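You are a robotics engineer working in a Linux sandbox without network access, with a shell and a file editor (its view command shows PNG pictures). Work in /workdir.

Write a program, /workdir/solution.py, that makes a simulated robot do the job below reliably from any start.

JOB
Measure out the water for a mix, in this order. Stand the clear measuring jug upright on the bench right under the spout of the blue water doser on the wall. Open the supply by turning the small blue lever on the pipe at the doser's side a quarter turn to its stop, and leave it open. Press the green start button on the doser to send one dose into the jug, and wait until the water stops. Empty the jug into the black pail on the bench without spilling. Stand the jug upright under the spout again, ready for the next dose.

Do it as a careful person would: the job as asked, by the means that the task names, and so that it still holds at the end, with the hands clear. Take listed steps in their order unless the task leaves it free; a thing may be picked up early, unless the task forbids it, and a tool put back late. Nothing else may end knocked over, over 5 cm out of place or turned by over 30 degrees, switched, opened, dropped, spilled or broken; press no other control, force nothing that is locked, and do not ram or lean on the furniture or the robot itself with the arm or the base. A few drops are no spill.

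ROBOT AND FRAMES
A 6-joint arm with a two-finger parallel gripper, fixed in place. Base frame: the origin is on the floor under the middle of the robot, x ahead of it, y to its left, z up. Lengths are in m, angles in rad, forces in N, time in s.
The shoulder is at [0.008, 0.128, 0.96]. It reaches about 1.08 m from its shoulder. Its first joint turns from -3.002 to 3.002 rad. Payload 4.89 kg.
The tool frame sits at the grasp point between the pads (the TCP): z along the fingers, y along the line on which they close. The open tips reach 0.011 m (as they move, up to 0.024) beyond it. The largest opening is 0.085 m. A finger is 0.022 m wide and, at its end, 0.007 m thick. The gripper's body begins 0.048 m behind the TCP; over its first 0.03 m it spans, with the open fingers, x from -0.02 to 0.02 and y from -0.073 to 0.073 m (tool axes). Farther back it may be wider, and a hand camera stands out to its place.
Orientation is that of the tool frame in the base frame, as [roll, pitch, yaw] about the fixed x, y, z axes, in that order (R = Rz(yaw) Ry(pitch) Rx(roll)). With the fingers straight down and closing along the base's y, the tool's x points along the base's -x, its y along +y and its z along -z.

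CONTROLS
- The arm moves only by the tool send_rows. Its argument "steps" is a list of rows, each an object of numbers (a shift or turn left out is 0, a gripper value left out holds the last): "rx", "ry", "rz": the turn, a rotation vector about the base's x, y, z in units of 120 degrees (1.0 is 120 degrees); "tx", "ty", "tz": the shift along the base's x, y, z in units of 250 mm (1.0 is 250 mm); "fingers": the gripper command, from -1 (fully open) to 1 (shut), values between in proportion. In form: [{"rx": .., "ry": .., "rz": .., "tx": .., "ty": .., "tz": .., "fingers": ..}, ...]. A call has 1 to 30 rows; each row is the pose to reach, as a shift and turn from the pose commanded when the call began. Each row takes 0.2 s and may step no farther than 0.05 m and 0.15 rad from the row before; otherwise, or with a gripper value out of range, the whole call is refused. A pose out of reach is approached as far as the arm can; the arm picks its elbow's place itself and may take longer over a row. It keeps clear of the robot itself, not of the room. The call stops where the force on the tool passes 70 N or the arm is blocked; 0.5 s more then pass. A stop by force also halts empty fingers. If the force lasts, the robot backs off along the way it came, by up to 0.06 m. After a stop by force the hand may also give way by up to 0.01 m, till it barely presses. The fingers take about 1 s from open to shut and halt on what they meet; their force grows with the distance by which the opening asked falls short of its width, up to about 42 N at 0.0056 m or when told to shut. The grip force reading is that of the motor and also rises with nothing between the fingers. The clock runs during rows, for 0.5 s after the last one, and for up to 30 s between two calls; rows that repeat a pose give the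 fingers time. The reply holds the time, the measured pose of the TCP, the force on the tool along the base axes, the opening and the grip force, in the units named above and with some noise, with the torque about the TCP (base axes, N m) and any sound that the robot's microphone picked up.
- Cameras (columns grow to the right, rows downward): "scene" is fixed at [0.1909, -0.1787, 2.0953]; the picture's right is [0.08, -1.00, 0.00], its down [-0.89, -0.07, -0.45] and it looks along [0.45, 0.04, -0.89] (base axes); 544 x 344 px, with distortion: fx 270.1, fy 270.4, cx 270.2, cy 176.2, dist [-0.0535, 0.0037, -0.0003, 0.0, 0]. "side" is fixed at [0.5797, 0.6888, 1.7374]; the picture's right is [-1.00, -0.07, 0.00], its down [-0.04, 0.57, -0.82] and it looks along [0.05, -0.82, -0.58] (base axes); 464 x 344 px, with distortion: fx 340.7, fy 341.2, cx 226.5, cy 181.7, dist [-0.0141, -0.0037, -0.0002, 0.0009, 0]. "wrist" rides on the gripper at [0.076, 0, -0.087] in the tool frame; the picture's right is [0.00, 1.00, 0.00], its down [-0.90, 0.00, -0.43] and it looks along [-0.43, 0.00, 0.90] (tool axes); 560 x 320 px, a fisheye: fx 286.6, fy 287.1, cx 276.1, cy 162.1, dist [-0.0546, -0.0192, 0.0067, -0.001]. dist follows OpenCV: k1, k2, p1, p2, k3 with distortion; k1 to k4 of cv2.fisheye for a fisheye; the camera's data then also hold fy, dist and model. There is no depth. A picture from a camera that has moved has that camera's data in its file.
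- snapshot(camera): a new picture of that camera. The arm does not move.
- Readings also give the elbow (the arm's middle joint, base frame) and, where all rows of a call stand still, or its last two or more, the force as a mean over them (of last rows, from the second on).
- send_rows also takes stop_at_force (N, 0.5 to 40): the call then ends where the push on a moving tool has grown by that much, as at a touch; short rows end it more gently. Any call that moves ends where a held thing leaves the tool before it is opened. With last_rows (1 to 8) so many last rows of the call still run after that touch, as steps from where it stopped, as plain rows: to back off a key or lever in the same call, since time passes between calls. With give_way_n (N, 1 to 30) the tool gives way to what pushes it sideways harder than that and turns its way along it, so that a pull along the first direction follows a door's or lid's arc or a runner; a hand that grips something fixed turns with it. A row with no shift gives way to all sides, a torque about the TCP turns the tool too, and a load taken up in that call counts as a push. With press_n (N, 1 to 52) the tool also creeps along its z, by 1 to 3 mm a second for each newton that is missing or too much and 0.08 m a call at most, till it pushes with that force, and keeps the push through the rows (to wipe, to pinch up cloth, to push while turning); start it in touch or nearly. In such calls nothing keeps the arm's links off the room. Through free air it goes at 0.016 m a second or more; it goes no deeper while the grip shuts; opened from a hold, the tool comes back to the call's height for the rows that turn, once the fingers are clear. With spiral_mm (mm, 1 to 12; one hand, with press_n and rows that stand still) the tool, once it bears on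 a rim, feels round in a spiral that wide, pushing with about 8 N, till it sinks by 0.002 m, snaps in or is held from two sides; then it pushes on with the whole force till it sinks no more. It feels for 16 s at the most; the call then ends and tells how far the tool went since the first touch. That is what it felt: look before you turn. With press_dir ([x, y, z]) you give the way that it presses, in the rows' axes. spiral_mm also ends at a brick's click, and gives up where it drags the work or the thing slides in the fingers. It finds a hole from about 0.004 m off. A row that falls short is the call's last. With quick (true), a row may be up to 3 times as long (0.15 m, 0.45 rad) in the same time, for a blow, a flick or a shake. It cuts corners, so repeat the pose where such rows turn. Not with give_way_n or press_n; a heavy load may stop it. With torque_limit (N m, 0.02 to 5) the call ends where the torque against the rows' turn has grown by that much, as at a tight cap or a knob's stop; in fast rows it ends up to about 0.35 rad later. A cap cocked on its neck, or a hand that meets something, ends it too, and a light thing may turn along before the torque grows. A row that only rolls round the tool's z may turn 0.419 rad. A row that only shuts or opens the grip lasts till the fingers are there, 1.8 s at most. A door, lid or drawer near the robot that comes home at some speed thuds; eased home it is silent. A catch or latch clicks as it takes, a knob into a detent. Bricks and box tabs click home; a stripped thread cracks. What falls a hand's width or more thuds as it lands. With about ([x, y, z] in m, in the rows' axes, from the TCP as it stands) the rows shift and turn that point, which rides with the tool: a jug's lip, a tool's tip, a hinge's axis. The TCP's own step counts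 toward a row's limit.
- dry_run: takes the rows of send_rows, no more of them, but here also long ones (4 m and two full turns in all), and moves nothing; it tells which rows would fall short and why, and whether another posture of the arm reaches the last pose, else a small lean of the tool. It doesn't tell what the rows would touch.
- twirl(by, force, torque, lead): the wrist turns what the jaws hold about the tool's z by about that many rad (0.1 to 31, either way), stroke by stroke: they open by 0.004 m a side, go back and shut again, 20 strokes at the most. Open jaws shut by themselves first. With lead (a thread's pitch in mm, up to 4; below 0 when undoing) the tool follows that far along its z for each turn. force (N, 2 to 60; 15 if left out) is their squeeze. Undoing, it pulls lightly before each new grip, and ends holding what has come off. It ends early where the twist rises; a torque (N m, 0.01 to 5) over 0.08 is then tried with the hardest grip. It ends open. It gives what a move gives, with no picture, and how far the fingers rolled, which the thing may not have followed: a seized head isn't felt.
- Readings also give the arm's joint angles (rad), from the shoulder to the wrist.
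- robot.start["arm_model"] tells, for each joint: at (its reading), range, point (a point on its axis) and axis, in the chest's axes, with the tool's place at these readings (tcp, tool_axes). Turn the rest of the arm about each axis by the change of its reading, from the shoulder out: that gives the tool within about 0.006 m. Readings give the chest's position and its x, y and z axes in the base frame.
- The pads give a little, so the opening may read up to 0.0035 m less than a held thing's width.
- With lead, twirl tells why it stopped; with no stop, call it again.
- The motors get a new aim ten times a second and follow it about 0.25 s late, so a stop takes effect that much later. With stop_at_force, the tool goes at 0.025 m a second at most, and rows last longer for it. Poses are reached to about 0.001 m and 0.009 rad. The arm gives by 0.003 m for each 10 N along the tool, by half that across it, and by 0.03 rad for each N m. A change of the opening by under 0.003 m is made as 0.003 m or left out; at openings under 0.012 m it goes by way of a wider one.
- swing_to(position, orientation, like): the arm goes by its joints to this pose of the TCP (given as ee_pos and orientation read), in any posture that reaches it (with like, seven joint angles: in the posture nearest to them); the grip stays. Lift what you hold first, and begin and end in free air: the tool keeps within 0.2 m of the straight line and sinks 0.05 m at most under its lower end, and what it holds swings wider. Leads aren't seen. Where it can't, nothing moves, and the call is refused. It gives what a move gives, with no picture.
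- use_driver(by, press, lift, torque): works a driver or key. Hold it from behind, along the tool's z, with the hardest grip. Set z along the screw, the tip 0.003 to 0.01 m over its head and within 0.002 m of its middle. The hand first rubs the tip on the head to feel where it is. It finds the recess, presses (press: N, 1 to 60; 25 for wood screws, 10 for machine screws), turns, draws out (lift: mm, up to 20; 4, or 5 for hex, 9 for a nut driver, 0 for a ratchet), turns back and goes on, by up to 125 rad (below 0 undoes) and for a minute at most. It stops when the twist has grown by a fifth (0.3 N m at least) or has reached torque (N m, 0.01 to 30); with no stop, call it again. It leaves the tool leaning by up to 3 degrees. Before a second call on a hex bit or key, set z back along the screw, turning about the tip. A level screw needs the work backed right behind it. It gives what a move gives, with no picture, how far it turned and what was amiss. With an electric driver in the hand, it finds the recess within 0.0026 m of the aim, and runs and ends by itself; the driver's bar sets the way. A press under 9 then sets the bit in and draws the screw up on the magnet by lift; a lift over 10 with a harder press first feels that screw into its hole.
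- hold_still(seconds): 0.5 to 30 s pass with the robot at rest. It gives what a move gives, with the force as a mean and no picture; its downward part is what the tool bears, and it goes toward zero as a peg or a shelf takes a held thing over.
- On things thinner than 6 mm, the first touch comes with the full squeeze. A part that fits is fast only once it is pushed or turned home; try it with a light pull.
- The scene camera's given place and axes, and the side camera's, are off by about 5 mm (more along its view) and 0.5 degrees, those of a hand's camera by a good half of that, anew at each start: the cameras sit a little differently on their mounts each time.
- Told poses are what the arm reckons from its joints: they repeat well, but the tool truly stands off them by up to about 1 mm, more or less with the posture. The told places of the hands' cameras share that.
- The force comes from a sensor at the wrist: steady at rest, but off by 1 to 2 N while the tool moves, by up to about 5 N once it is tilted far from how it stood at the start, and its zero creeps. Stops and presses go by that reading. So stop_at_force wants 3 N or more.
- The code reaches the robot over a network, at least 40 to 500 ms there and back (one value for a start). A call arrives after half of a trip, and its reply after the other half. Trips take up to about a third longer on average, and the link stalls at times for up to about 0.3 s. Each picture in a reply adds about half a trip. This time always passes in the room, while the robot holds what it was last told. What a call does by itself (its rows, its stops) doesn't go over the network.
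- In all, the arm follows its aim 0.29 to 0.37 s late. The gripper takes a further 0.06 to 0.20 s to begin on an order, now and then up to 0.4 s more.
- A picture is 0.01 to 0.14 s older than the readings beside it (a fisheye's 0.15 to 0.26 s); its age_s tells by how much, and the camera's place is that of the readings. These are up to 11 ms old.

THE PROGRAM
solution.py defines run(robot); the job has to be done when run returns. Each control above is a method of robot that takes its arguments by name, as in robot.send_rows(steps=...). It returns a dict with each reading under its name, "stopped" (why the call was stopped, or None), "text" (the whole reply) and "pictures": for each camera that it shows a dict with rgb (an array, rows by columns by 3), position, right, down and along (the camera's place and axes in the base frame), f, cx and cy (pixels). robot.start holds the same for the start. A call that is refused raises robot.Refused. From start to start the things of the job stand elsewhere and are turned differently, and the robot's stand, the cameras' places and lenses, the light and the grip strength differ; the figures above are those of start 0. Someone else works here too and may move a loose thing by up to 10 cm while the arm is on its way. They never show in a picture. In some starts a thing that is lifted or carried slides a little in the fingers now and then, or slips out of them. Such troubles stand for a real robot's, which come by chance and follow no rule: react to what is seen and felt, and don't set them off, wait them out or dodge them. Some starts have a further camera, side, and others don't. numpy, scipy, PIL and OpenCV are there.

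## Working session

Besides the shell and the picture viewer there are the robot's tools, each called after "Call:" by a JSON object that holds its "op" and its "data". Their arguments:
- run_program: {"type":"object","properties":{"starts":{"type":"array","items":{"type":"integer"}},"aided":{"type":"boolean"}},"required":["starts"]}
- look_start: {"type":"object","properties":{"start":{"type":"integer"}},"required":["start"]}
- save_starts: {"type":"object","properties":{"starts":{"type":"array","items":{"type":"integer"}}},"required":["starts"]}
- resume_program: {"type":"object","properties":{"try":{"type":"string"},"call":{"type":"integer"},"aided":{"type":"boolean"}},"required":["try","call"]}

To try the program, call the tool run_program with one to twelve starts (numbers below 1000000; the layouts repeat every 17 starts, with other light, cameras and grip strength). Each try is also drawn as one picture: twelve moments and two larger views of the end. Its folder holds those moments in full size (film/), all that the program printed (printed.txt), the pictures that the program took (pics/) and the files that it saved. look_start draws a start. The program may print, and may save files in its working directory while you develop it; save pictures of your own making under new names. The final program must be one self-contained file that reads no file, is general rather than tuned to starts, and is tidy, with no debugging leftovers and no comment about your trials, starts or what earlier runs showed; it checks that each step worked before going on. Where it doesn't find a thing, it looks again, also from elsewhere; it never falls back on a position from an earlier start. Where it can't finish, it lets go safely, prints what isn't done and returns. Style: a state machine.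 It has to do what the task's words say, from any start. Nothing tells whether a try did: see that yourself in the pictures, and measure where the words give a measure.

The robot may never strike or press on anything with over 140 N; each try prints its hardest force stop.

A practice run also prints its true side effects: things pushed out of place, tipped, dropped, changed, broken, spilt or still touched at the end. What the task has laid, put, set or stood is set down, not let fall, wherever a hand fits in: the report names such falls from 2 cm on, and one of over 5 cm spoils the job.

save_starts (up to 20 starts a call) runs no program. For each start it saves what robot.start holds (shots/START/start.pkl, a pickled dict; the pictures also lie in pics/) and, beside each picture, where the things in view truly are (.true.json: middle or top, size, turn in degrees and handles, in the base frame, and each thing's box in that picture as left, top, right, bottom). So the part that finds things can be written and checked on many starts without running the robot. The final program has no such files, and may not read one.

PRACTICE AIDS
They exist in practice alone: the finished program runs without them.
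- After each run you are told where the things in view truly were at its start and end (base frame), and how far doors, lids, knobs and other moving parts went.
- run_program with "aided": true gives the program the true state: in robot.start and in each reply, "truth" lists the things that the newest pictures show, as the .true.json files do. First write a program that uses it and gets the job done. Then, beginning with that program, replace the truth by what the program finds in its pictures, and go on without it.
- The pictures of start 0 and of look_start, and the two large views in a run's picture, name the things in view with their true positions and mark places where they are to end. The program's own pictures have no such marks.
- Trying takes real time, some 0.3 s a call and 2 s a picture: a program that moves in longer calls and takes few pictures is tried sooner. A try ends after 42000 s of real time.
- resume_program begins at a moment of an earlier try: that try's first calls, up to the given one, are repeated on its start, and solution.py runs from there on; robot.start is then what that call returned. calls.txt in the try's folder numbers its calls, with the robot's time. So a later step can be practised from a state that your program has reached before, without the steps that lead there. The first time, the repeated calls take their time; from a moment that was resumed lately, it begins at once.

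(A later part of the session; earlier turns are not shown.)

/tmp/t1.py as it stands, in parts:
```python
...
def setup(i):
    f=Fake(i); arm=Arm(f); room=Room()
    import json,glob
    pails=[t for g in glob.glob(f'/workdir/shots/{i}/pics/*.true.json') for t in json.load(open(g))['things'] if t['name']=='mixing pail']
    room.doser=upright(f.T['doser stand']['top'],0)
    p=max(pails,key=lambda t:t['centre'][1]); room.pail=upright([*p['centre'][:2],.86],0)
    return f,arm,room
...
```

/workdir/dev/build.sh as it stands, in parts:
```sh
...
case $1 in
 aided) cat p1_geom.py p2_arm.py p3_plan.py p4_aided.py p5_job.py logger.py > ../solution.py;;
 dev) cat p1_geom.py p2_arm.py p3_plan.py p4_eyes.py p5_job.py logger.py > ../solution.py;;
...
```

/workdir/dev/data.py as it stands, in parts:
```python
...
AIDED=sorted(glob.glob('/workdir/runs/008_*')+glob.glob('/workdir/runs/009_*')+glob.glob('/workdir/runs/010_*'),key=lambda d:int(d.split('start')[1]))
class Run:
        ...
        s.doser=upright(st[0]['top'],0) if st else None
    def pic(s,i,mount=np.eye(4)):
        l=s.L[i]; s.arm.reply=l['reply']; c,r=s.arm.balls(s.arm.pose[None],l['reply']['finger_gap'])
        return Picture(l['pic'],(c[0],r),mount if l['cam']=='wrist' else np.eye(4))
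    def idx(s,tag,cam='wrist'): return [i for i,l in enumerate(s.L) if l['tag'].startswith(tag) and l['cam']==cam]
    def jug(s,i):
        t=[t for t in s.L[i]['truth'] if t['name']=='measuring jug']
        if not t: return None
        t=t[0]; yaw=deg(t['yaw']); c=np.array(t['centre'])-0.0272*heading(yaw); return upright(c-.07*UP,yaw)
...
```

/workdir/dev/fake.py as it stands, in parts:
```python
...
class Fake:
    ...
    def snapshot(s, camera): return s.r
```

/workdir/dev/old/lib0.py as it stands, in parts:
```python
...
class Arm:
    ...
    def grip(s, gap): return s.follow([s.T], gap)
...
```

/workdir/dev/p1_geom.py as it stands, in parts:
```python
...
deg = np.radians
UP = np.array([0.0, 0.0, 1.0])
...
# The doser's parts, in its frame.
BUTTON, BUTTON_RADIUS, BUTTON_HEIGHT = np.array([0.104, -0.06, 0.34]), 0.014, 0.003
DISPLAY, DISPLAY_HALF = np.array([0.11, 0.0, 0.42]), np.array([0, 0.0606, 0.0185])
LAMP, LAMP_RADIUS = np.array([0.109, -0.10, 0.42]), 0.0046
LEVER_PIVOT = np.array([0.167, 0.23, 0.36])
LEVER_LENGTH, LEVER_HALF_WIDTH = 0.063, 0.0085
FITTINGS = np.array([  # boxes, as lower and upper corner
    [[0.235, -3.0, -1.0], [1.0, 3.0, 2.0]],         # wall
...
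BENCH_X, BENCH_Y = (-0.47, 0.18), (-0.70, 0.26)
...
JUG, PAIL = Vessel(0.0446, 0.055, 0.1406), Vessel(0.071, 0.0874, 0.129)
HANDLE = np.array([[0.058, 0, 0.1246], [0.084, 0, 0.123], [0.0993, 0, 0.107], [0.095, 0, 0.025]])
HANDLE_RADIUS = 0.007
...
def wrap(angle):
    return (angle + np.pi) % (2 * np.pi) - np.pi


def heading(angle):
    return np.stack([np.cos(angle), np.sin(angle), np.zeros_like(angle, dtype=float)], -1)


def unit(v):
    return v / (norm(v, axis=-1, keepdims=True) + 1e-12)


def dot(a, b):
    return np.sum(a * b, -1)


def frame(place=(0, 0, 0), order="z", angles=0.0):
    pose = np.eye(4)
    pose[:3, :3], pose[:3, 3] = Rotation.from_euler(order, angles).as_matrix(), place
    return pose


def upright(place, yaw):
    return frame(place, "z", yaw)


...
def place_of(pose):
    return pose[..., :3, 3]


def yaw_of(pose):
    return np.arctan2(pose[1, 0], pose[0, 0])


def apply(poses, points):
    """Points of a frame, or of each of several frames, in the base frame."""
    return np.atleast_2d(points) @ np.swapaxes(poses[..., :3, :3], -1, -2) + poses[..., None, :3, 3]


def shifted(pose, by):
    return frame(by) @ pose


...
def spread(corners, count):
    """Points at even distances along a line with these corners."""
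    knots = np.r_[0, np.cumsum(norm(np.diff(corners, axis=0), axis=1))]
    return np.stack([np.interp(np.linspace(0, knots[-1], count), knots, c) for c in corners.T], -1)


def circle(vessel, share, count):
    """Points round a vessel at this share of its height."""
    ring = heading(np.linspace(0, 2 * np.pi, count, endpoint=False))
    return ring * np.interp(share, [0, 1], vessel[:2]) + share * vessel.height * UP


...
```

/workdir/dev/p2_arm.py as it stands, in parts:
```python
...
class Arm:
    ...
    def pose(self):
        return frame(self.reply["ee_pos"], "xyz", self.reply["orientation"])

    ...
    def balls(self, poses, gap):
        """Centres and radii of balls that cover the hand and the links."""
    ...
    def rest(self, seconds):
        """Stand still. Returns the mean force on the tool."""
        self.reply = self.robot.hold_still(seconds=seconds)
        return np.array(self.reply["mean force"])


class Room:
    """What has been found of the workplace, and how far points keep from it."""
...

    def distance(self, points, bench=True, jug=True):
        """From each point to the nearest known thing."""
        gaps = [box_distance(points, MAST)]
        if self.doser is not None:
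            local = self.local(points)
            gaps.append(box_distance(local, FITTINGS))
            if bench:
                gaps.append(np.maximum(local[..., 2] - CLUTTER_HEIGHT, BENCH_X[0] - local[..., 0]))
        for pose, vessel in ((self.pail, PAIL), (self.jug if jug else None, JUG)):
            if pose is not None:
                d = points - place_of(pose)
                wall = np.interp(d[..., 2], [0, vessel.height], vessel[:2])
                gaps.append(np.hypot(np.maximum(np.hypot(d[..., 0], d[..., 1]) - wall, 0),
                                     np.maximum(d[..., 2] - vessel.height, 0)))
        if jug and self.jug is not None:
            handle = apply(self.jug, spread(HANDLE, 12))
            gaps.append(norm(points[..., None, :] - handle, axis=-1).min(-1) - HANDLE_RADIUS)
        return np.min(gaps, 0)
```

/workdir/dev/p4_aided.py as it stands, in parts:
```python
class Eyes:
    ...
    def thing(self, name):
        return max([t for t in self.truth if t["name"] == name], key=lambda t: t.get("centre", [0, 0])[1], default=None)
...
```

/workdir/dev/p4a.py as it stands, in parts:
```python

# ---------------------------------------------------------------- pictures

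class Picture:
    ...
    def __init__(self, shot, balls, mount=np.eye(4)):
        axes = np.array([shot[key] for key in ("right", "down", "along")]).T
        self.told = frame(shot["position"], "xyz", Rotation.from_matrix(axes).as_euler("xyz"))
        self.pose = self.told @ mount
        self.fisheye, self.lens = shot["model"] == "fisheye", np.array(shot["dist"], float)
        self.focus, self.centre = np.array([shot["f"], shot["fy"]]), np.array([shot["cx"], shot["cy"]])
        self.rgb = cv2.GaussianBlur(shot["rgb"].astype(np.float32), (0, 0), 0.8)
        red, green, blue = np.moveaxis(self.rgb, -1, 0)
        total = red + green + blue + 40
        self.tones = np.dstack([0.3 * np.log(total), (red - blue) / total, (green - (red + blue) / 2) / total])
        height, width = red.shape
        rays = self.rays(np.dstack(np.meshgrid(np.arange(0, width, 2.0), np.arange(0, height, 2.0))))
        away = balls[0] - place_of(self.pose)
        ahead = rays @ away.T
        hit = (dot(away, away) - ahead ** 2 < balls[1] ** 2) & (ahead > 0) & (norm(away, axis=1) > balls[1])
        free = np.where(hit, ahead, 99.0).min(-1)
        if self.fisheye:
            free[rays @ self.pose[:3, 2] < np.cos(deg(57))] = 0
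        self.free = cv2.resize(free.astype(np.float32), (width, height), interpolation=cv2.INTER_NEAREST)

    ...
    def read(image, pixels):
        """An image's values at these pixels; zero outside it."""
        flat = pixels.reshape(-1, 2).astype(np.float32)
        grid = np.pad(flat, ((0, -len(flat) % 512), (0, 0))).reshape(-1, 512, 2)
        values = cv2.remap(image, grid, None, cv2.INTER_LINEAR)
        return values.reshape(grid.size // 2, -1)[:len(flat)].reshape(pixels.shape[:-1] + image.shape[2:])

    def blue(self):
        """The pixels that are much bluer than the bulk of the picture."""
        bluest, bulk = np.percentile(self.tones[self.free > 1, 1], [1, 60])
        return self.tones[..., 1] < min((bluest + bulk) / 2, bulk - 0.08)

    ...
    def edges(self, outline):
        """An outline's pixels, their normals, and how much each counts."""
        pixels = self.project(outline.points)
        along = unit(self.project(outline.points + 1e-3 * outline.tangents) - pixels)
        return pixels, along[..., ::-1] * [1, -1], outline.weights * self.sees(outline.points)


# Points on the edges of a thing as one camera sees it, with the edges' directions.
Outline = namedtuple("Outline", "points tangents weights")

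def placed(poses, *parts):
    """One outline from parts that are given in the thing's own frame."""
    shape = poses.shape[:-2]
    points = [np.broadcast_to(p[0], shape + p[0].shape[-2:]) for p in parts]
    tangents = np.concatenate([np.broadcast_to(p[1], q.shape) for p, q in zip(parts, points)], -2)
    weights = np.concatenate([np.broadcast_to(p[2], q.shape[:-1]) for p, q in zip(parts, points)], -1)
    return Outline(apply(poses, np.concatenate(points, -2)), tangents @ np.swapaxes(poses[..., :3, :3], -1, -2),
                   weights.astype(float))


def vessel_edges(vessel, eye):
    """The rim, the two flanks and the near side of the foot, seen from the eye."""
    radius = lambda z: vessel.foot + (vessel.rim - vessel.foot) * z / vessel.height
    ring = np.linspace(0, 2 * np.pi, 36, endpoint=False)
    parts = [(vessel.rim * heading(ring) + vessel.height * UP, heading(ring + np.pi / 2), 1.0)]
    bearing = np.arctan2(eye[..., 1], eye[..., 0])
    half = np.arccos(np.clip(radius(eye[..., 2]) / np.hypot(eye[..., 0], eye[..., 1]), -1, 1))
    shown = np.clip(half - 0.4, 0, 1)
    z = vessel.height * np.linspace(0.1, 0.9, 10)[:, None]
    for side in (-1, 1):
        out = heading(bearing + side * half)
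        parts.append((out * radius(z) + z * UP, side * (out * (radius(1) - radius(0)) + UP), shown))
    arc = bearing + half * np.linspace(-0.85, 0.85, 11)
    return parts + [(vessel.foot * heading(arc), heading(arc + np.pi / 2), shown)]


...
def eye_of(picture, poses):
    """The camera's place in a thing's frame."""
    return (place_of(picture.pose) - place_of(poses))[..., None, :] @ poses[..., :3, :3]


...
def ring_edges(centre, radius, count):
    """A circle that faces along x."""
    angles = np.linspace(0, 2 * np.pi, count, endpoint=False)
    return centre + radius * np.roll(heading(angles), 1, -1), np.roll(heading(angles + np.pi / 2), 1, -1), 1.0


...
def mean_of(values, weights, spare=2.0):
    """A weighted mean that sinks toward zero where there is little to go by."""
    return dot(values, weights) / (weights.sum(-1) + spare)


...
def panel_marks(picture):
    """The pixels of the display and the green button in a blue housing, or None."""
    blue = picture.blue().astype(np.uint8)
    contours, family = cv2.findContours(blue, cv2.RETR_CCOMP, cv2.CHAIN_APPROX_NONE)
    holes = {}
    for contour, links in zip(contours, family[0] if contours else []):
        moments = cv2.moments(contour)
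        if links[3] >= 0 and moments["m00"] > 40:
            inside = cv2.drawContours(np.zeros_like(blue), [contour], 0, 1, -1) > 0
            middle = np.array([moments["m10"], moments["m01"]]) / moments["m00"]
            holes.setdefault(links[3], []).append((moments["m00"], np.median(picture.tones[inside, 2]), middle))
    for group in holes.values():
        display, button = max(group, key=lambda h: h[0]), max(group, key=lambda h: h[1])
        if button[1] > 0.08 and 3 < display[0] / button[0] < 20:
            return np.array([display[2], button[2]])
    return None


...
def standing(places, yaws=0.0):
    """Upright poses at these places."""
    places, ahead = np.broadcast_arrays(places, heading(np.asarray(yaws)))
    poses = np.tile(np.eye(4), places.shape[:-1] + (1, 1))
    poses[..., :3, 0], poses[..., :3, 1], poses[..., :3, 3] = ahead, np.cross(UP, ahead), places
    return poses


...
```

View /workdir/v/m.png

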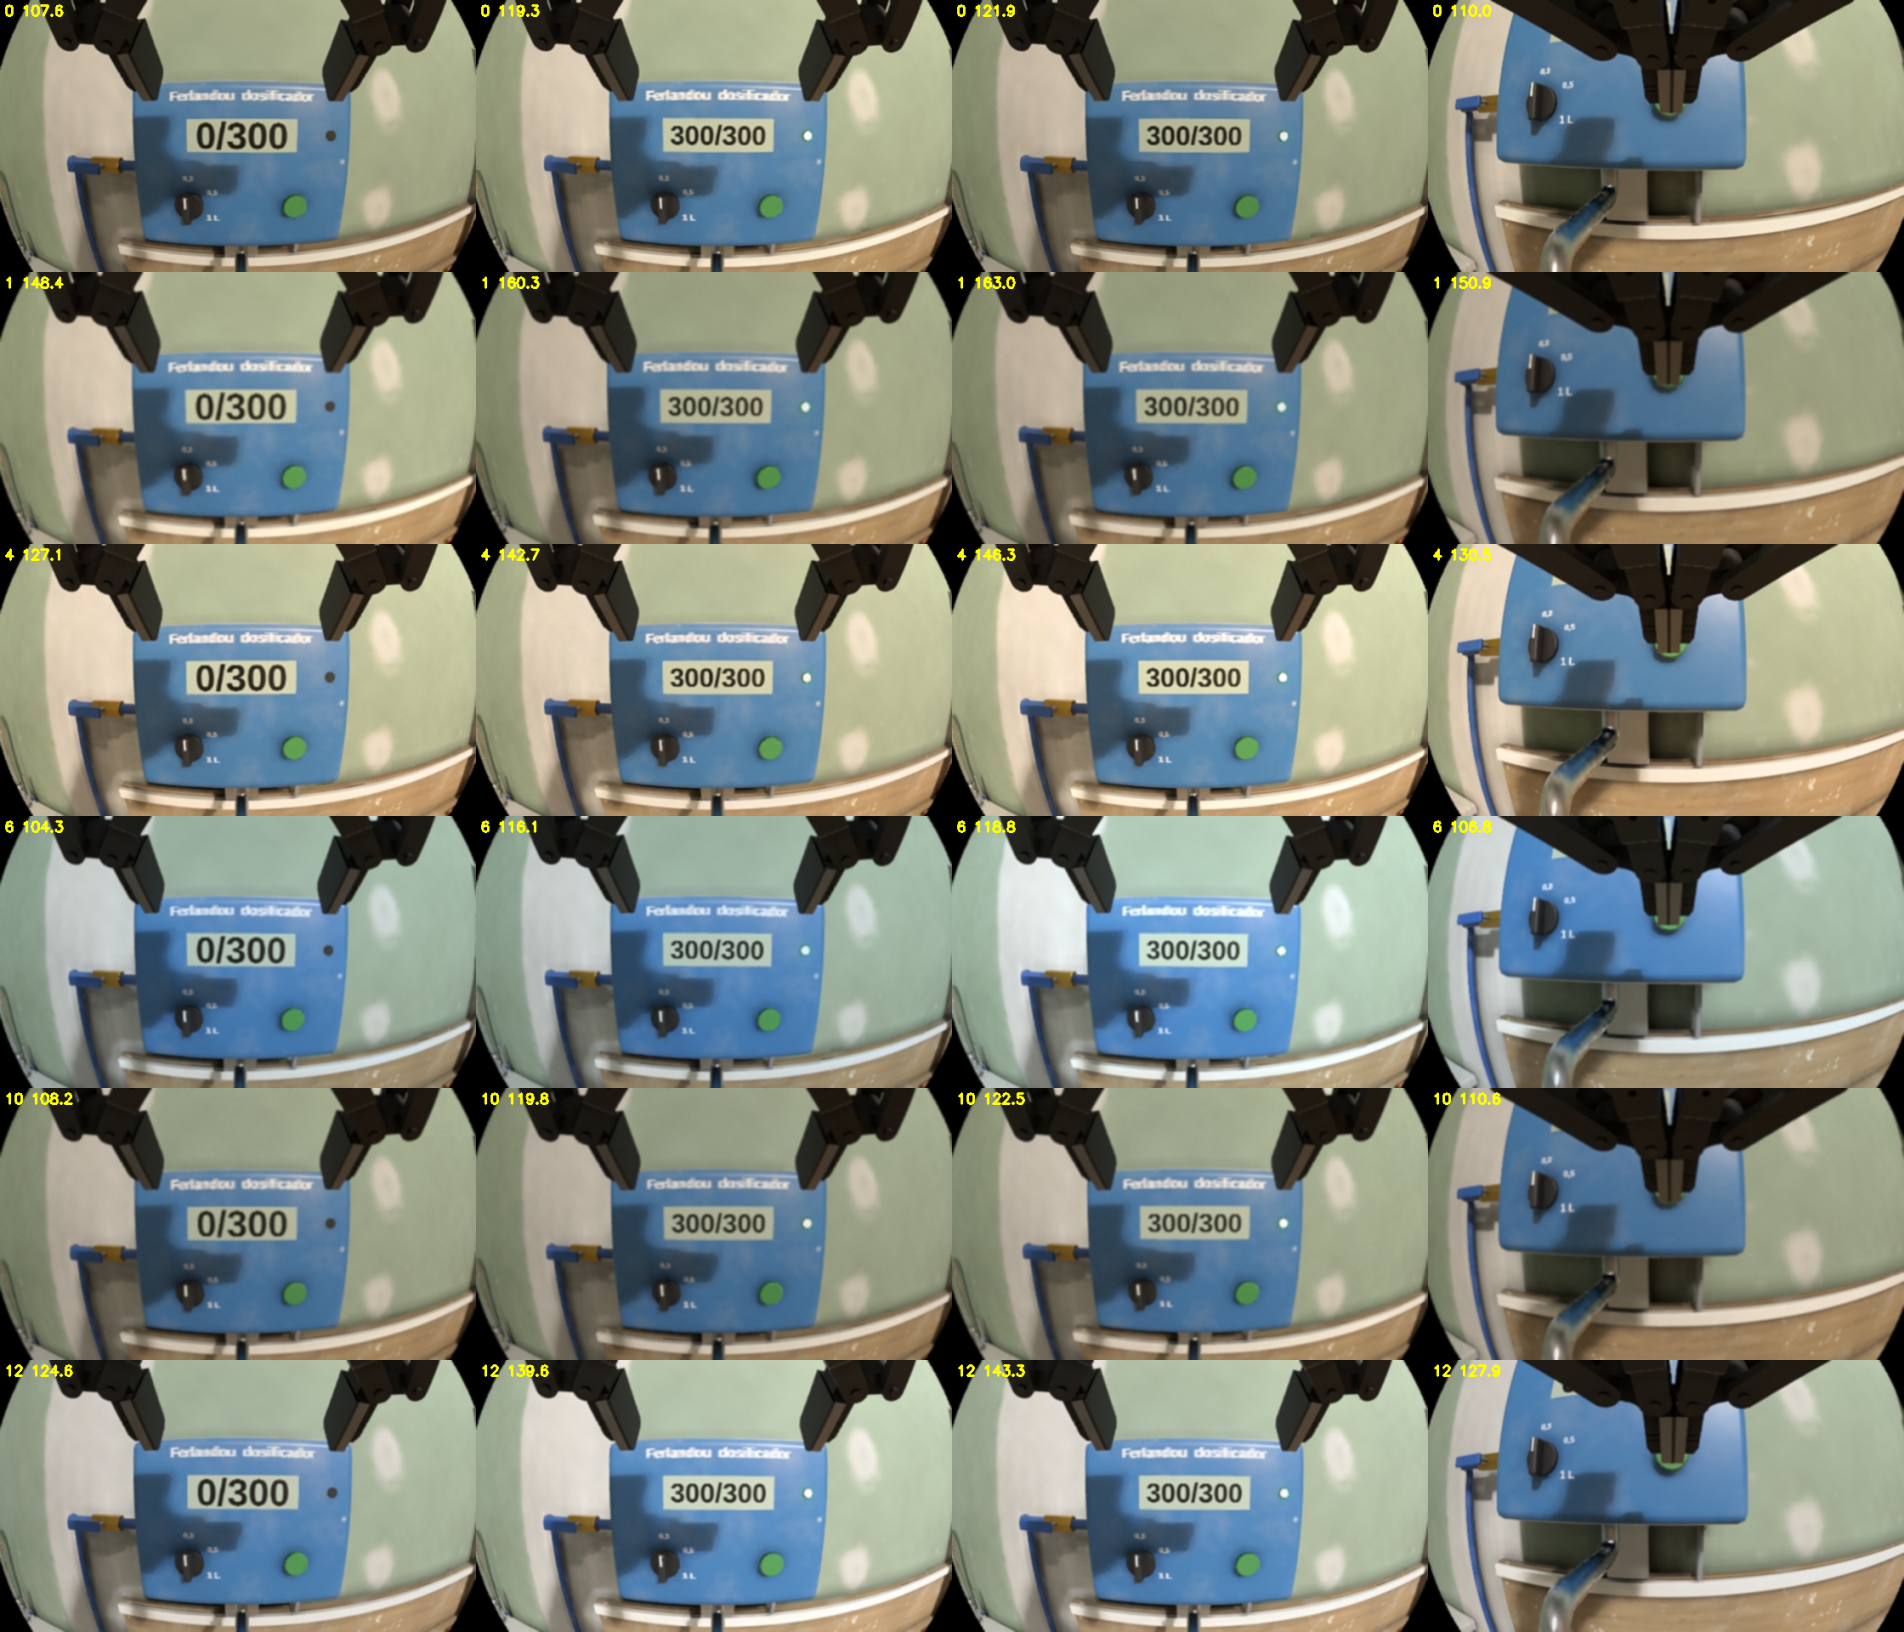

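```bash
cd /workdir/dev && mv p4a.py old/ && cat > p4_eyes.py <<'E'


# ---------------------------------------------------------------- pictures and outlines

class Picture:
    """A camera's picture, with its lens and with how far it sees freely at each pixel."""

    def __init__(self, shot, mount):
        axes = np.array([shot[key] for key in ("right", "down", "along")]).T
        self.pose = frame(shot["position"], "xyz", Rotation.from_matrix(axes).as_euler("xyz")) @ mount
        self.fisheye, self.lens = shot["model"] == "fisheye", np.array(shot["dist"], float)
        self.focus, self.centre = np.array([shot["f"], shot["fy"]]), np.array([shot["cx"], shot["cy"]])
        red, green, blue = np.moveaxis(cv2.GaussianBlur(shot["rgb"].astype(np.float32), (0, 0), 0.8), -1, 0)
        total = red + green + blue + 40
        # A pixel's tones: how light, how warm and how green it is.
        self.tones = np.dstack([0.3 * np.log(total), (red - blue) / total, (green - (red + blue) / 2) / total])
        height, width = red.shape
        self.sights = self.rays(np.dstack(np.meshgrid(np.arange(0, width, 2.0), np.arange(0, height, 2.0))))
        self.free = np.full(red.shape, np.inf, np.float32)
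        self.limit(np.where(self.sights @ self.pose[:3, 2] > np.cos(deg(57)), 99.0, 0.0))

    def limit(self, depths):
        depths = cv2.resize(depths.astype(np.float32), self.free.shape[::-1], interpolation=cv2.INTER_NEAREST)
        self.free = np.minimum(self.free, depths)

    def hide(self, centres, radii):
        """Disregard what lies behind these balls."""
        away = centres - place_of(self.pose)
        ahead = self.sights @ away.T
        hit = (dot(away, away) - ahead ** 2 < radii ** 2) & (ahead > 0) & (norm(away, axis=1) > radii)
        self.limit(np.where(hit, ahead, 99.0).min(-1))

    def project(self, points):
        x, y, z = np.moveaxis((points - place_of(self.pose)) @ self.pose[:3, :3], -1, 0)
        k, r = self.lens, np.hypot(x, y) + 1e-9
        angle = np.minimum(np.arctan2(r, z), 1.3)
        if self.fisheye:
            scale = angle * np.polyval([k[3], k[2], k[1], k[0], 1], angle ** 2) / r
            return np.stack([x * scale, y * scale], -1) * self.focus + self.centre
        slope = np.minimum(np.tan(angle), 1.8)
        x, y, r2 = x * slope / r, y * slope / r, slope ** 2
        scale = np.polyval([k[4], k[1], k[0], 1], r2) + 2 * (k[2] * y + k[3] * x)
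        return np.stack([x * scale + k[3] * r2, y * scale + k[2] * r2], -1) * self.focus + self.centre

    def rays(self, pixels):
        flat = ((pixels - self.centre) / self.focus).reshape(-1, 1, 2)
        undistort = cv2.fisheye.undistortPoints if self.fisheye else cv2.undistortPoints
        slopes = undistort(flat, np.eye(3), self.lens).reshape(pixels.shape)
        return unit(slopes @ self.pose[:3, :2].T + self.pose[:3, 2])

    def sees(self, points):
        return read(self.free, self.project(points)) > norm(points - place_of(self.pose), axis=-1)

    def tones_at(self, points):
        return read(self.tones, self.project(points))

    def blue(self):
        """The pixels that are much bluer than the bulk of the picture."""
        bluest, bulk = np.percentile(self.tones[self.free > 1, 1], [1, 60])
        return (self.tones[..., 1] < min((bluest + bulk) / 2, bulk - 0.08)).astype(np.uint8)

    def edges(self, outline):
        """An outline's pixels, their normals, and how much each counts."""
        pixels = self.project(outline.points)
        along = unit(self.project(outline.points + 1e-3 * outline.tangents) - pixels)
        return pixels, along[..., ::-1] * [1, -1], outline.weights * self.sees(outline.points)


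def read(image, pixels):
    """An image's values at these pixels; zero outside it."""
    flat = pixels.reshape(-1, 2).astype(np.float32)
    padded = np.pad(flat, ((0, -len(flat) % 512), (0, 0)))
    values = cv2.remap(image, padded.reshape(-1, 512, 2), None, cv2.INTER_LINEAR)
    return values.reshape(len(padded), -1)[:len(flat)].reshape(pixels.shape[:-1] + image.shape[2:])


# Points on the edges of a thing as one camera sees it, with the edges' directions.
Outline = namedtuple("Outline", "points tangents weights")


def placed(poses, *parts):
    """One outline from parts that are given in the thing's own frame."""
    points = [np.broadcast_to(p[0], poses.shape[:-2] + p[0].shape[-2:]) for p in parts]
    tangents = np.concatenate([np.broadcast_to(p[1], q.shape) for p, q in zip(parts, points)], -2)
    weights = np.concatenate([np.broadcast_to(p[2], q.shape[:-1]) for p, q in zip(parts, points)], -1)
    return Outline(apply(poses, np.concatenate(points, -2)),
                   tangents @ np.swapaxes(poses[..., :3, :3], -1, -2), weights)


def eye_of(picture, poses):
    """The camera's place in a thing's frame."""
    return (place_of(picture.pose) - place_of(poses))[..., None, :] @ poses[..., :3, :3]


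def vessel_edges(vessel, eye):
    """The rim, the two flanks and the near side of the foot, seen from the eye."""
    taper = (vessel.rim - vessel.foot) / vessel.height
    ring = np.linspace(0, 2 * np.pi, 36, endpoint=False)
    parts = [(vessel.rim * heading(ring) + vessel.height * UP, heading(ring + np.pi / 2), 1.0)]
    bearing, distance = np.arctan2(eye[..., 1], eye[..., 0]), np.hypot(eye[..., 0], eye[..., 1])
    half = np.arccos(np.clip((vessel.foot + taper * eye[..., 2]) / (distance + 1e-9), -1, 1))
    shown = np.clip(half - 0.4, 0, 1)
    z = vessel.height * np.linspace(0.1, 0.9, 10)[:, None]
    for side in (-1, 1):
        out = heading(bearing + side * half)
        parts.append((out * (vessel.foot + taper * z) + z * UP, out * taper + UP, shown))
    arc = bearing + half * np.linspace(-0.85, 0.85, 11)
    return parts + [(vessel.foot * heading(arc), heading(arc + np.pi / 2), shown)]


def handle_edges(eye):
    """Both sides of the jug's handle, where the wall doesn't hide them."""
    line = spread(HANDLE, 15)
    along, sight = unit(np.gradient(line, axis=0)), unit(eye - line)
    across = np.cross(along, sight)
    ray = line[:, None] + np.linspace(0.015, 0.16, 9)[:, None] * sight[..., None, :]
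    hidden = ((np.hypot(ray[..., 0], ray[..., 1]) < JUG.rim - 0.003) & (ray[..., 2] < JUG.height)).any(-1)
    weights = norm(across, axis=-1) * ~hidden
    return [(line + side * HANDLE_RADIUS * unit(across), along, weights) for side in (-1, 1)]


def ring_edges(centre, radius, count):
    """A circle that faces along x."""
    angles = np.linspace(0, 2 * np.pi, count, endpoint=False)
    return centre + radius * np.roll(heading(angles), 1, -1), np.roll(heading(angles + np.pi / 2), 1, -1), 1.0


def box_edges(centre, half, count):
    """A rectangle that faces along x."""
    corners = centre + half * np.array([[0, 1, 1], [0, -1, 1], [0, -1, -1], [0, 1, -1]])
    return [(np.linspace(a, b, count + 2)[1:-1], unit(b - a), 1.0)
            for a, b in zip(corners, np.roll(corners, -1, 0))]


def body_outline(picture, poses):
    return placed(poses, *vessel_edges(JUG, eye_of(picture, poses)))


def handle_outline(picture, poses):
    return placed(poses, *handle_edges(eye_of(picture, poses)))


def jug_outline(picture, poses):
    eye = eye_of(picture, poses)
    return placed(poses, *vessel_edges(JUG, eye), *handle_edges(eye))


def pail_outline(picture, poses):
    return placed(poses, *vessel_edges(PAIL, eye_of(picture, poses)))


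def panel_outline(picture, poses):
    return placed(poses, *box_edges(DISPLAY, DISPLAY_HALF, 12),
                  ring_edges(BUTTON, BUTTON_RADIUS, 20), ring_edges(LAMP, LAMP_RADIUS, 8))


def lever_outline(picture, poses):
    return placed(poses, *box_edges(LEVER_MIDDLE, LEVER_HALF, 10))


# ---------------------------------------------------------------- fitting outlines to pictures

FAINT = 0.006  # the least change of tone over one pixel that counts as an edge

# The support is the share of an outline that lies on edges.
Sighting = namedtuple("Sighting", "support pose")


def mean_of(values, weights, spare):
    """A weighted mean that sinks toward zero where there is little to go by."""
    return dot(values, weights) / (weights.sum(-1) + spare)


def nearest_edges(picture, outline, reach, tones):
    """For each point of an outline the best edge within reach: its pixel, normal, weight and strength."""
    pixels, normals, weights = picture.edges(outline)
    steps = np.arange(-reach - 1, reach + 1.1, 0.5)
    profile = read(picture.tones, pixels[:, None] + steps[:, None] * normals[:, None])
    slope, steps = norm((profile[:, 2:] - profile[:, :-2]) * tones, axis=-1), steps[2:-2]
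    left, middle, right = slope[:, :-2], slope[:, 1:-1], slope[:, 2:]
    peaks = middle * (middle > left) * (middle >= right)
    best = np.argmax(peaks / (1 + (2 * steps / reach) ** 2), 1)
    left, middle, right, peaks = (a[np.arange(len(best)), best] for a in (left, middle, right, peaks))
    offset = steps[best] + np.clip(0.25 * (right - left) / (abs(2 * middle - left - right) + 1e-9), -0.5, 0.5)
    return pixels + offset[:, None] * normals, normals, weights, peaks ** 2 / (peaks ** 2 + FAINT ** 2)


def fit(pictures, outline_of, pose_of, doubts, reaches=(7, 5, 3, 3), tones=(1, 1, 1)):
    """Fit an outline to the edges in the pictures. Returns the support and the values.

    pose_of(values, picture) places the thing, and the doubts are the values' likely sizes.
    """
    doubts, scaled = np.array(doubts), np.zeros(len(doubts))
    probes = np.vstack([scaled, 0.01 * np.eye(len(doubts))])

    def misses(trials):
        rows = []
        for picture, (pixels, normals, *_) in zip(pictures, edges):
            poses = np.array([pose_of(trial * doubts, picture) for trial in trials])
            rows.append(dot(picture.project(outline_of(picture, poses).points) - pixels, normals))
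        return np.hstack(rows)

    for reach in reaches:
        edges = [nearest_edges(p, outline_of(p, pose_of(scaled * doubts, p)), reach, tones) for p in pictures]
        weights, strength = (np.hstack([e[i] for e in edges]) for i in (2, 3))
        for _ in range(3):
            miss = misses(scaled + probes)
            slopes = (miss[1:] - miss[0]) / 0.01
            weighed = slopes * weights * strength / (1 + (4 * miss[0] / reach) ** 2)
            scaled -= np.linalg.solve(weighed @ slopes.T + np.eye(len(doubts)), weighed @ miss[0] + scaled)
    on_edge = strength / (1 + (misses([scaled])[0] / 1.5) ** 4)
    return mean_of(on_edge, weights, 0.1 * len(weights)), scaled * doubts


def match(pictures, outline_of, poses):
    """A quick measure of how well an outline lies along edges, for many poses at once."""
    evidence, weights = [], []
    for picture in pictures:
        pixels, normals, weight = picture.edges(outline_of(picture, poses))
        across, along = (norm(read(picture.tones, pixels + 2 * way) - read(picture.tones, pixels - 2 * way), axis=-1)
                         for way in (normals, normals[..., ::-1] * [1, -1]))
        evidence.append(across ** 2 / (across ** 2 + 4 * along ** 2 + (5 * FAINT) ** 2))
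        weights.append(weight)
    weights = np.hstack(weights)
    return mean_of(np.hstack(evidence), weights, 0.15 * weights.shape[1])


def search(pictures, outline_of, poses, doubts):
    """Fit an outline from the likeliest of these poses. Returns distinct sightings, the best first."""
    sightings = [Sighting(0.0, None)] * 2
    if len(poses):
        scores = np.hstack([match(pictures, outline_of, some) for some in np.array_split(poses, len(poses) // 2000 + 1)])
        marks = apply(poses, HANDLE[2])[:, 0]
        while len(sightings) < 5 and scores.max() > 0:
            best = np.argmax(scores)
            scores[norm(marks - marks[best], axis=1) < 0.03] = 0
            support, values = fit(pictures, outline_of, lambda v, _: poses[best] @ nudge(v), doubts)
            sightings.append(Sighting(support, poses[best] @ nudge(values)))
    return sorted(sightings, key=lambda sighting: -sighting.support)


def nudge(values):
    """A shift and a turn as a pose, or each row of them as one."""
    values = np.asarray(values)
    poses = np.tile(np.eye(4), values.shape[:-1] + (1, 1))
    poses[..., :3, :3], poses[..., :3, 3] = Rotation.from_rotvec(values[..., 3:]).as_matrix(), values[..., :3]
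    return poses


def lattice(x=0, y=0, z=0, roll=0, pitch=0, yaw=0):
    """Poses for all combinations of these shifts and turns."""
    return nudge(np.stack(np.meshgrid(x, y, z, roll, pitch, yaw), -1).reshape(-1, 6).astype(float))


def either_side(reach, step):
    return step * np.arange(-round(reach / step), round(reach / step) + 1)


def panel_marks(picture):
    """The pixels of the display and the green button in a blue housing, or None."""
    blue = picture.blue()
    contours, family = cv2.findContours(blue, cv2.RETR_CCOMP, cv2.CHAIN_APPROX_NONE)
    holes = {}
    for contour, links in zip(contours, family[0] if contours else []):
        moments = cv2.moments(contour)
        if links[3] >= 0 and moments["m00"] > 40:
            inside = cv2.drawContours(np.zeros_like(blue), [contour], 0, 1, -1) > 0
            middle = np.array([moments["m10"], moments["m01"]]) / moments["m00"]
            holes.setdefault(links[3], []).append((moments["m00"], np.median(picture.tones[inside, 2]), middle))
    for group in holes.values():
        display, button = max(group, key=lambda hole: hole[0]), max(group, key=lambda hole: hole[1])
        if button[1] > 0.08 and 3 < display[0] / button[0] < 20:
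            return np.array([display[2], button[2]])
    return None


def pale(light, warm, green):
    """The clear jug's tones, measured from the bench's."""
    return (light > -0.13) & (warm < -0.035) & (warm > -0.17) & (abs(green) < 0.04)


def black(light, warm, green):
    """The black pail's tones, measured from the bench's."""
    return (light < -0.17) & (warm < -0.04) & (warm > -0.16)


# ---------------------------------------------------------------- finding things

STANDING = [0.01, 0.01, 0.0005, 1e-6, 1e-6, 0.1]  # the doubts about a thing on the bench


class Eyes:
    """Takes pictures and finds the things in them. What isn't seen for sure is None."""

    def __init__(self, robot, arm, room):
        self.robot, self.arm, self.room = robot, arm, room
        self.mounts = {camera: np.eye(4) for camera in robot.start["pictures"]}

    def look(self, camera="wrist"):
        if camera == "wrist":
            self.arm.rest(0.5)
        return self.picture(self.robot.snapshot(camera=camera)["pictures"][camera], camera)

    def picture(self, shot, camera):
        picture = Picture(shot, self.mounts[camera])
        centres, radii = self.arm.balls(self.arm.pose[None], self.arm.reply["finger_gap"])
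        picture.hide(centres[0], radii)
        if self.room.doser is not None:
            picture.hide(apply(self.room.doser, spread(SPOUT, 24)), SPOUT_RADIUS)
        return picture

    def doser(self, pictures):
        """The doser's frame. Several wrist pictures also tell how the camera sits on its mount."""
        marked = [(p, marks) for p in pictures if (marks := panel_marks(p)) is not None]
        if not marked:
            return None
        ray = marked[0][0].rays(marked[0][1])[0]
        bearing = np.arctan2(ray[1], ray[0])

        def misses(values):
            points = apply(upright(values[:3], values[3]), [0 * DISPLAY, BUTTON - DISPLAY])
            return np.hstack([(p.project(points) - marks).ravel() for p, marks in marked] + [values[3] - bearing])

        rough = least_squares(misses, np.r_[place_of(marked[0][0].pose) + 0.35 * ray, bearing]).x

        def doser_of(values):
            return upright(rough[:3], rough[3]) @ upright(values[:3], values[3]) @ frame(-DISPLAY)

        support, values = fit(pictures, panel_outline, lambda v, p: p.pose @ inv(p.pose @ nudge(v[4:])) @ doser_of(v),
                              [0.02] * 3 + [0.3] + [0.0007] * 3 + [0.001] * 3, (14, 10, 6, 4, 3), (0, 1, 0))
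        self.note("doser", support)
        if support < 0.72:
            return None
        if len(pictures) > 1:
            self.mounts["wrist"] = self.mounts["wrist"] @ nudge(values[4:])
        return doser_of(values)

    def note(self, *what):
        print("      ", *(np.round(w, 2) if isinstance(w, float) else w for w in what))

    def likely_places(self, picture, vessel, looks_right):
        """The poses on the bench at which a vessel would have the right tones."""
        poses = self.room.doser @ lattice(np.arange(*BENCH_X, 0.012), np.arange(*BENCH_Y, 0.012))
        bench = place_of(poses)[picture.sees(place_of(poses))]
        if len(bench) < 50:
            return poses[:0]
        points = apply(poses, np.vstack([circle(vessel, share, 5) for share in (0.1, 0.55, 1)]) * [0.75, 0.75, 1])
        tones = picture.tones_at(points) - np.median(picture.tones_at(bench), 0)
        poses = poses[mean_of(looks_right(*np.moveaxis(tones, -1, 0)), picture.sees(points), 2) > 0.55]
        return (poses[:, None] @ lattice(*[either_side(0.004, 0.004)] * 2)).reshape(-1, 4, 4)

    def round_about(self, pose):
        """The poses on the bench to which someone may have moved a thing."""
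        poses = self.room.standing(pose) @ lattice(*[either_side(0.12, 0.003)] * 2)
        return poses[norm(place_of(poses) - place_of(pose), axis=1) < 0.125]

    def jug_body(self, picture, near=None):
        """Where the jug stands, whichever way its handle points."""
        poses = self.likely_places(picture, JUG, pale) if near is None else self.round_about(near)
        best, second = search([picture], body_outline, poses, STANDING)[:2]
        self.note("body", best.support, second.support)
        return best.pose if best.support > 0.5 else None

    def jug_handle(self, picture, body):
        """The jug's pose, with the handle told from all that could be taken for it."""
        turns = body @ lattice(yaw=deg(np.arange(0, 360, 1.5)))
        best, second = search([picture], handle_outline, turns, [0.0005] * 3 + STANDING[3:])[:2]
        self.note("handle", best.support, second.support)
        sure = best.support > max(0.5, second.support + 0.1)
        return upright(place_of(body), yaw_of(best.pose)) if sure else None

    def jug_ahead(self, picture):
        """The jug's exact pose, from just before its handle."""
        poses = self.room.jug @ lattice(*[either_side(0.008, 0.002)] * 2, yaw=either_side(0.1, 0.025))
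        best = search([picture], jug_outline, poses, [0.004, 0.004, 0.001] + STANDING[3:])[0]
        self.note("ahead", best.support)
        return best.pose if best.support > 0.35 else None

    def jug_in_hand(self, picture, grip):
        """The jug's pose as it hangs in a side grip."""
        bar = frame(HANDLE[2] * [1, 0, 0.6])
        slides = lattice(z=np.arange(-0.045, 0.01, 0.003), roll=either_side(0.24, 0.04),
                         pitch=either_side(0.08, 0.04), yaw=either_side(0.24, 0.04))
        poses = self.arm.pose @ inv(grip.pose) @ bar @ slides @ inv(bar)
        best = search([picture], jug_outline, poses, [0.004] * 3 + [0.04] * 3)[0]
        self.note("in hand", best.support)
        return best.pose if best.support > 0.4 else None

    def pail(self, pictures, near=None):
        poses = self.likely_places(pictures[0], PAIL, black) if near is None else self.round_about(near)
        best, second = search(pictures, pail_outline, poses, STANDING)[:2]
        self.note("pail", best.support, second.support)
        return best.pose if best.support > 0.45 else None

    def lever_angle(self, picture):
        """How far the lever is turned from upright."""
        angles = deg(np.arange(-10, 102, 2.0))
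        poses = self.room.doser @ frame(LEVER_PIVOT) @ lattice(roll=-angles)
        face = LEVER_MIDDLE + LEVER_HALF * place_of(lattice(y=either_side(0.8, 0.4), z=either_side(0.9, 0.1)))
        blue = read(picture.blue(), picture.project(apply(poses, face))).mean(1)
        best = np.argmax(cv2.blur(blue, (1, 5)))
        support, values = fit([picture], lever_outline, lambda v, _: poses[best] @ nudge(v),
                              [1e-6, 0.003, 0.003, 0.1, 1e-6, 1e-6], tones=(0, 1, 0))
        self.note("lever", blue[best], support, np.degrees(angles[best]), np.degrees(angles[best] - values[3]))
        return angles[best] - values[3] if blue[best] > 0.75 and support > 0.4 else None

    def display(self, picture):
        """The display's face, seen straight on."""
        face = DISPLAY + DISPLAY_HALF * place_of(lattice(y=either_side(1, 0.02), z=either_side(0.9, 0.06)))
        return picture.tones_at(apply(self.room.doser, face))[:, 0].reshape(101, -1)

    def same_reading(self, one, other):
        likeness = cv2.matchTemplate(one, other[6:-6, 3:-3], cv2.TM_CCOEFF_NORMED).max()
        self.note("display", float(likeness))
        return likeness > 0.95
E
python3 - <<'E'
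s=open('p1_geom.py').read()
s=s.replace("BUTTON, BUTTON_RADIUS, BUTTON_HEIGHT = np.array([0.104, -0.06, 0.34]), 0.014, 0.003","BUTTON, BUTTON_RADIUS = np.array([0.104, -0.06, 0.34]), 0.014")
s=s.replace("LEVER_LENGTH, LEVER_HALF_WIDTH = 0.063, 0.0085\n","LEVER_MIDDLE, LEVER_HALF = np.array([0, 0, 0.031]), np.array([0, 0.0085, 0.0365])  # from the pivot\nSPOUT, SPOUT_RADIUS = np.array([[0.15, 0, 0.26], [0.02, 0, 0.255], [0, 0, 0.235], [0, 0, 0.2]]), 0.012\n")
s=s.replace("    return np.arctan2(pose[1, 0], pose[0, 0])","    return np.arctan2(-pose[0, 1], pose[1, 1])")
open('p1_geom.py','w').write(s)
s=open('p2_arm.py').read()
s=s.replace('''    def distance(self, points, bench=True, jug=True):''','''    def standing(self, pose):
        """The pose upright on the bench, under this one."""
        return upright([*place_of(pose)[:2], self.doser[2, 3]], yaw_of(pose))

    def distance(self, points, bench=True, jug=True):''')
open('p2_arm.py','w').write(s)
s=open('data.py').read()
a=s.index("    def pic(s"); b=s.index("    def idx")
s=s[:a]+'''    def setup(s):
        s.room=Room(); s.eyes=Eyes(s,s.arm,s.room); s.notes=[]; s.eyes.note=lambda *w: s.notes.append(w)
        s.room.doser=s.eyes.doser([s.pic(i) for i in s.idx('measure_doser')+s.idx('find_doser')[-1:]]); return s
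    def pic(s,i):
        l=s.L[i]; s.arm.reply=l['reply']; p=s.eyes.picture(l['pic'],l['cam']); p.rgb=l['pic']['rgb']; return p
    def last(s): return '/'.join(f"{x:.2f}".replace('0.','.') for x in s.notes[-1][1:])
    def true(s,i,name='measuring jug'): return next((t for t in s.L[i]['truth'] or [] if t['name']==name),None)
'''+s[b:]
open('data.py','w').write(s)
E
cat > /tmp/v11.py <<'E'
exec(open('/workdir/dev/data.py').read())
def err(P,T):
    if P is None: return 'NONE'
    if T is None: return '?'
    return f"{norm(place_of(P)[:2]-place_of(T)[:2])*1e3:.0f}"
ims=[]
for d in AIDED:
    r=Run(d).setup(); E=r.eyes; row=['D',r.last()]; t=time.time()
    i=r.idx('survey')[0]; p=r.pic(i); b=E.jug_body(p); row+=['| S',r.last(),err(b,r.jug(i))]; b=E.pail([p]); row+=[r.last(),err(b,r.pail(i))]
    for i in r.idx('check_jug')[:3]:
        p=r.pic(i); T=r.jug(i); b=E.jug_body(p,shifted(T,[.041,-.03,0])); row+=['| C',r.last(),err(b,T)]
        if b is not None: j=E.jug_handle(p,b); row+=[r.last(),'NONE' if j is None else f"{np.degrees(wrap(yaw_of(j)-yaw_of(T))):.0f}"]
    print(r.name[9:],' '.join(row),round(time.time()-t,1))
    row=[]
    for i in r.idx('open_supply'): a=E.lever_angle(r.pic(i)); row+=['L',r.last()]
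    P=[E.display(r.pic(i)) for i in r.idx('dose/see')+r.idx('await')]
    for a,b in zip(P,P[1:]): E.same_reading(a,b); row+=[r.last()]
    print('      ',*row)
E
python3 /tmp/v11.py
```

```text
0 D .88 | S .77/.47 1 .75/.42 2 | C .81/.35 1 .75/.31 -1 | C .82/.31 1 .78/.27 -0 | C .81/.32 1 .75/.29 -0 0.7
       L 1.00/.90/.00/-.33 L .96/.79/86.00/89.30 .18 .99
1 D .89 | S .77/.32 3 .69/.42 2 | C .78/.42 2 .64/.39 0 | C .76/.30 2 .72/.30 -0 | C .75/.28 2 .75/.25 -0 0.7
       L 1.00/.86/.00/-.28 L .97/.75/84.00/89.16 .17 .99
2 D .85 | S .75/.34 3 .77/.48 2 | C .74/.38 1 .71/.26 0 | C .77/.36 1 .75/.25 -1 | C .79/.35 1 .77/.34 -1 0.6
       L 1.00/.89/2.00/.30 L .96/.75/78.00/87.81 .17 .99
3 D .89 | S .79/.37 2 .76/.47 1 | C .77/.32 1 .69/.54 -0 | C .75/.37 1 .75/.37 -1 | C .79/.39 1 .79/.35 -1 0.6
       L .99/.89/2.00/-.26 L 1.00/.80/86.00/9.09 .19 1.00
4 D .89 | S .76/.36 3 .78/.42 1 | C .81/.32 2 .42/.22 NONE | C .80/.29 2 .79/.27 -1 | C .81/.34 1 .76/.32 -1 0.6
       L 1.00/.89/.00/-.21 L 1.00/.83/84.00/9.07 .17 .99
5 D .88 | S .73/.36 3 .74/.42 5 | C .79/.28 2 .76/.31 -1 | C .81/.35 3 .80/.36 -1 | C .81/.29 2 .80/.28 -1 0.6
       L .99/.88/2.00/-.63 L 1.00/.83/84.00/89.72 .19 .99
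6 D .89 | S .74/.35 2 .75/.34 4 | C .78/.36 3 .74/.29 -1 | C .80/.30 2 .78/.23 -1 | C .80/.27 2 .77/.23 -1 0.7
       L .99/.89/.00/-.56 L 1.00/.82/84.00/89.64 .20 .99
7 D .88 | S .76/.35 2 .60/.50 4 | C .77/.37 2 .59/.41 1 | C .69/.27 2 .75/.22 -1 | C .72/.31 2 .75/.25 -1 0.6
       L 1.00/.78/.00/.09 L .98/.74/8.00/86.78 .20 1.00
8 D .88 | S .78/.36 0 .75/.49 1 | C .79/.35 1 .72/.41 -0 | C .77/.30 1 .75/.27 0 | C .81/.31 1 .80/.25 0 0.6
       L 1.00/.71/.00/-.04 L .95/.69/78.00/87.78 .19 1.00
9 D .84 | S .74/.44 1 .71/.48 2 | C .79/.40 2 .73/.39 -0 | C .78/.35 1 .75/.39 -1 | C .77/.35 1 .74/.33 -1 0.6
       L .99/.86/2.00/.04 L .96/.72/78.00/86.32 .17 .99
10 D .87 | S .65/.36 4 .71/.51 1 | C .77/.37 2 .39/.39 NONE | C .74/.30 1 .74/.29 -0 | C .75/.32 1 .76/.28 -0 0.6
       L .99/.82/2.00/.46 L .96/.87/84.00/9.23 .18 .95
11 D .89 | S .73/.36 3 .77/.42 2 | C .79/.30 2 .77/.29 -1 | C .80/.32 2 .74/.26 0 | C .81/.32 2 .77/.29 0 0.6
       L .99/.84/.00/.07 L .95/.83/8.00/89.62 .19 1.00
12 D .88 | S .78/.38 4 .74/.40 3 | C .73/.30 2 .59/.42 -0 | C .75/.33 2 .76/.24 -0 | C .78/.33 2 .73/.24 -0 0.7
       L 1.00/.88/.00/-.29 L .97/.84/8.00/89.84 .18 1.00
13 D .87 | S .73/.34 1 .75/.46 4 | C .75/.29 1 .72/.46 -0 | C .74/.31 2 .73/.53 0 | C .78/.30 2 .76/.33 -1 0.6
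       L .99/.88/.00/-.53 L .95/.68/84.00/86.02 .17 1.00
14 D .88 | S .76/.35 2 .71/.39 0 | C .75/.34 3 .44/.42 NONE | C .76/.30 1 .77/.33 -1 | C .76/.37 1 .77/.26 -1 0.6
       L .99/.79/.00/-.14 L .97/.77/8.00/87.46 .18 .98
15 D .88 | S .64/.38 2 .68/.44 1 | C .76/.39 1 .65/.33 1 | C .74/.33 3 .75/.34 -0 | C .77/.31 3 .74/.37 0 0.6
       L .98/.77/.00/.19 L .94/.69/76.00/86.20 .19 .98
16 D .88 | S .62/.39 2 .71/.46 1 | C .79/.31 1 .72/.33 0 | C .79/.31 1 .76/.28 -0 | C .80/.32 1 .77/.34 -1 0.6
       L .99/.83/2.00/-.30 L .98/.74/82.00/87.10 .18 1.00
```

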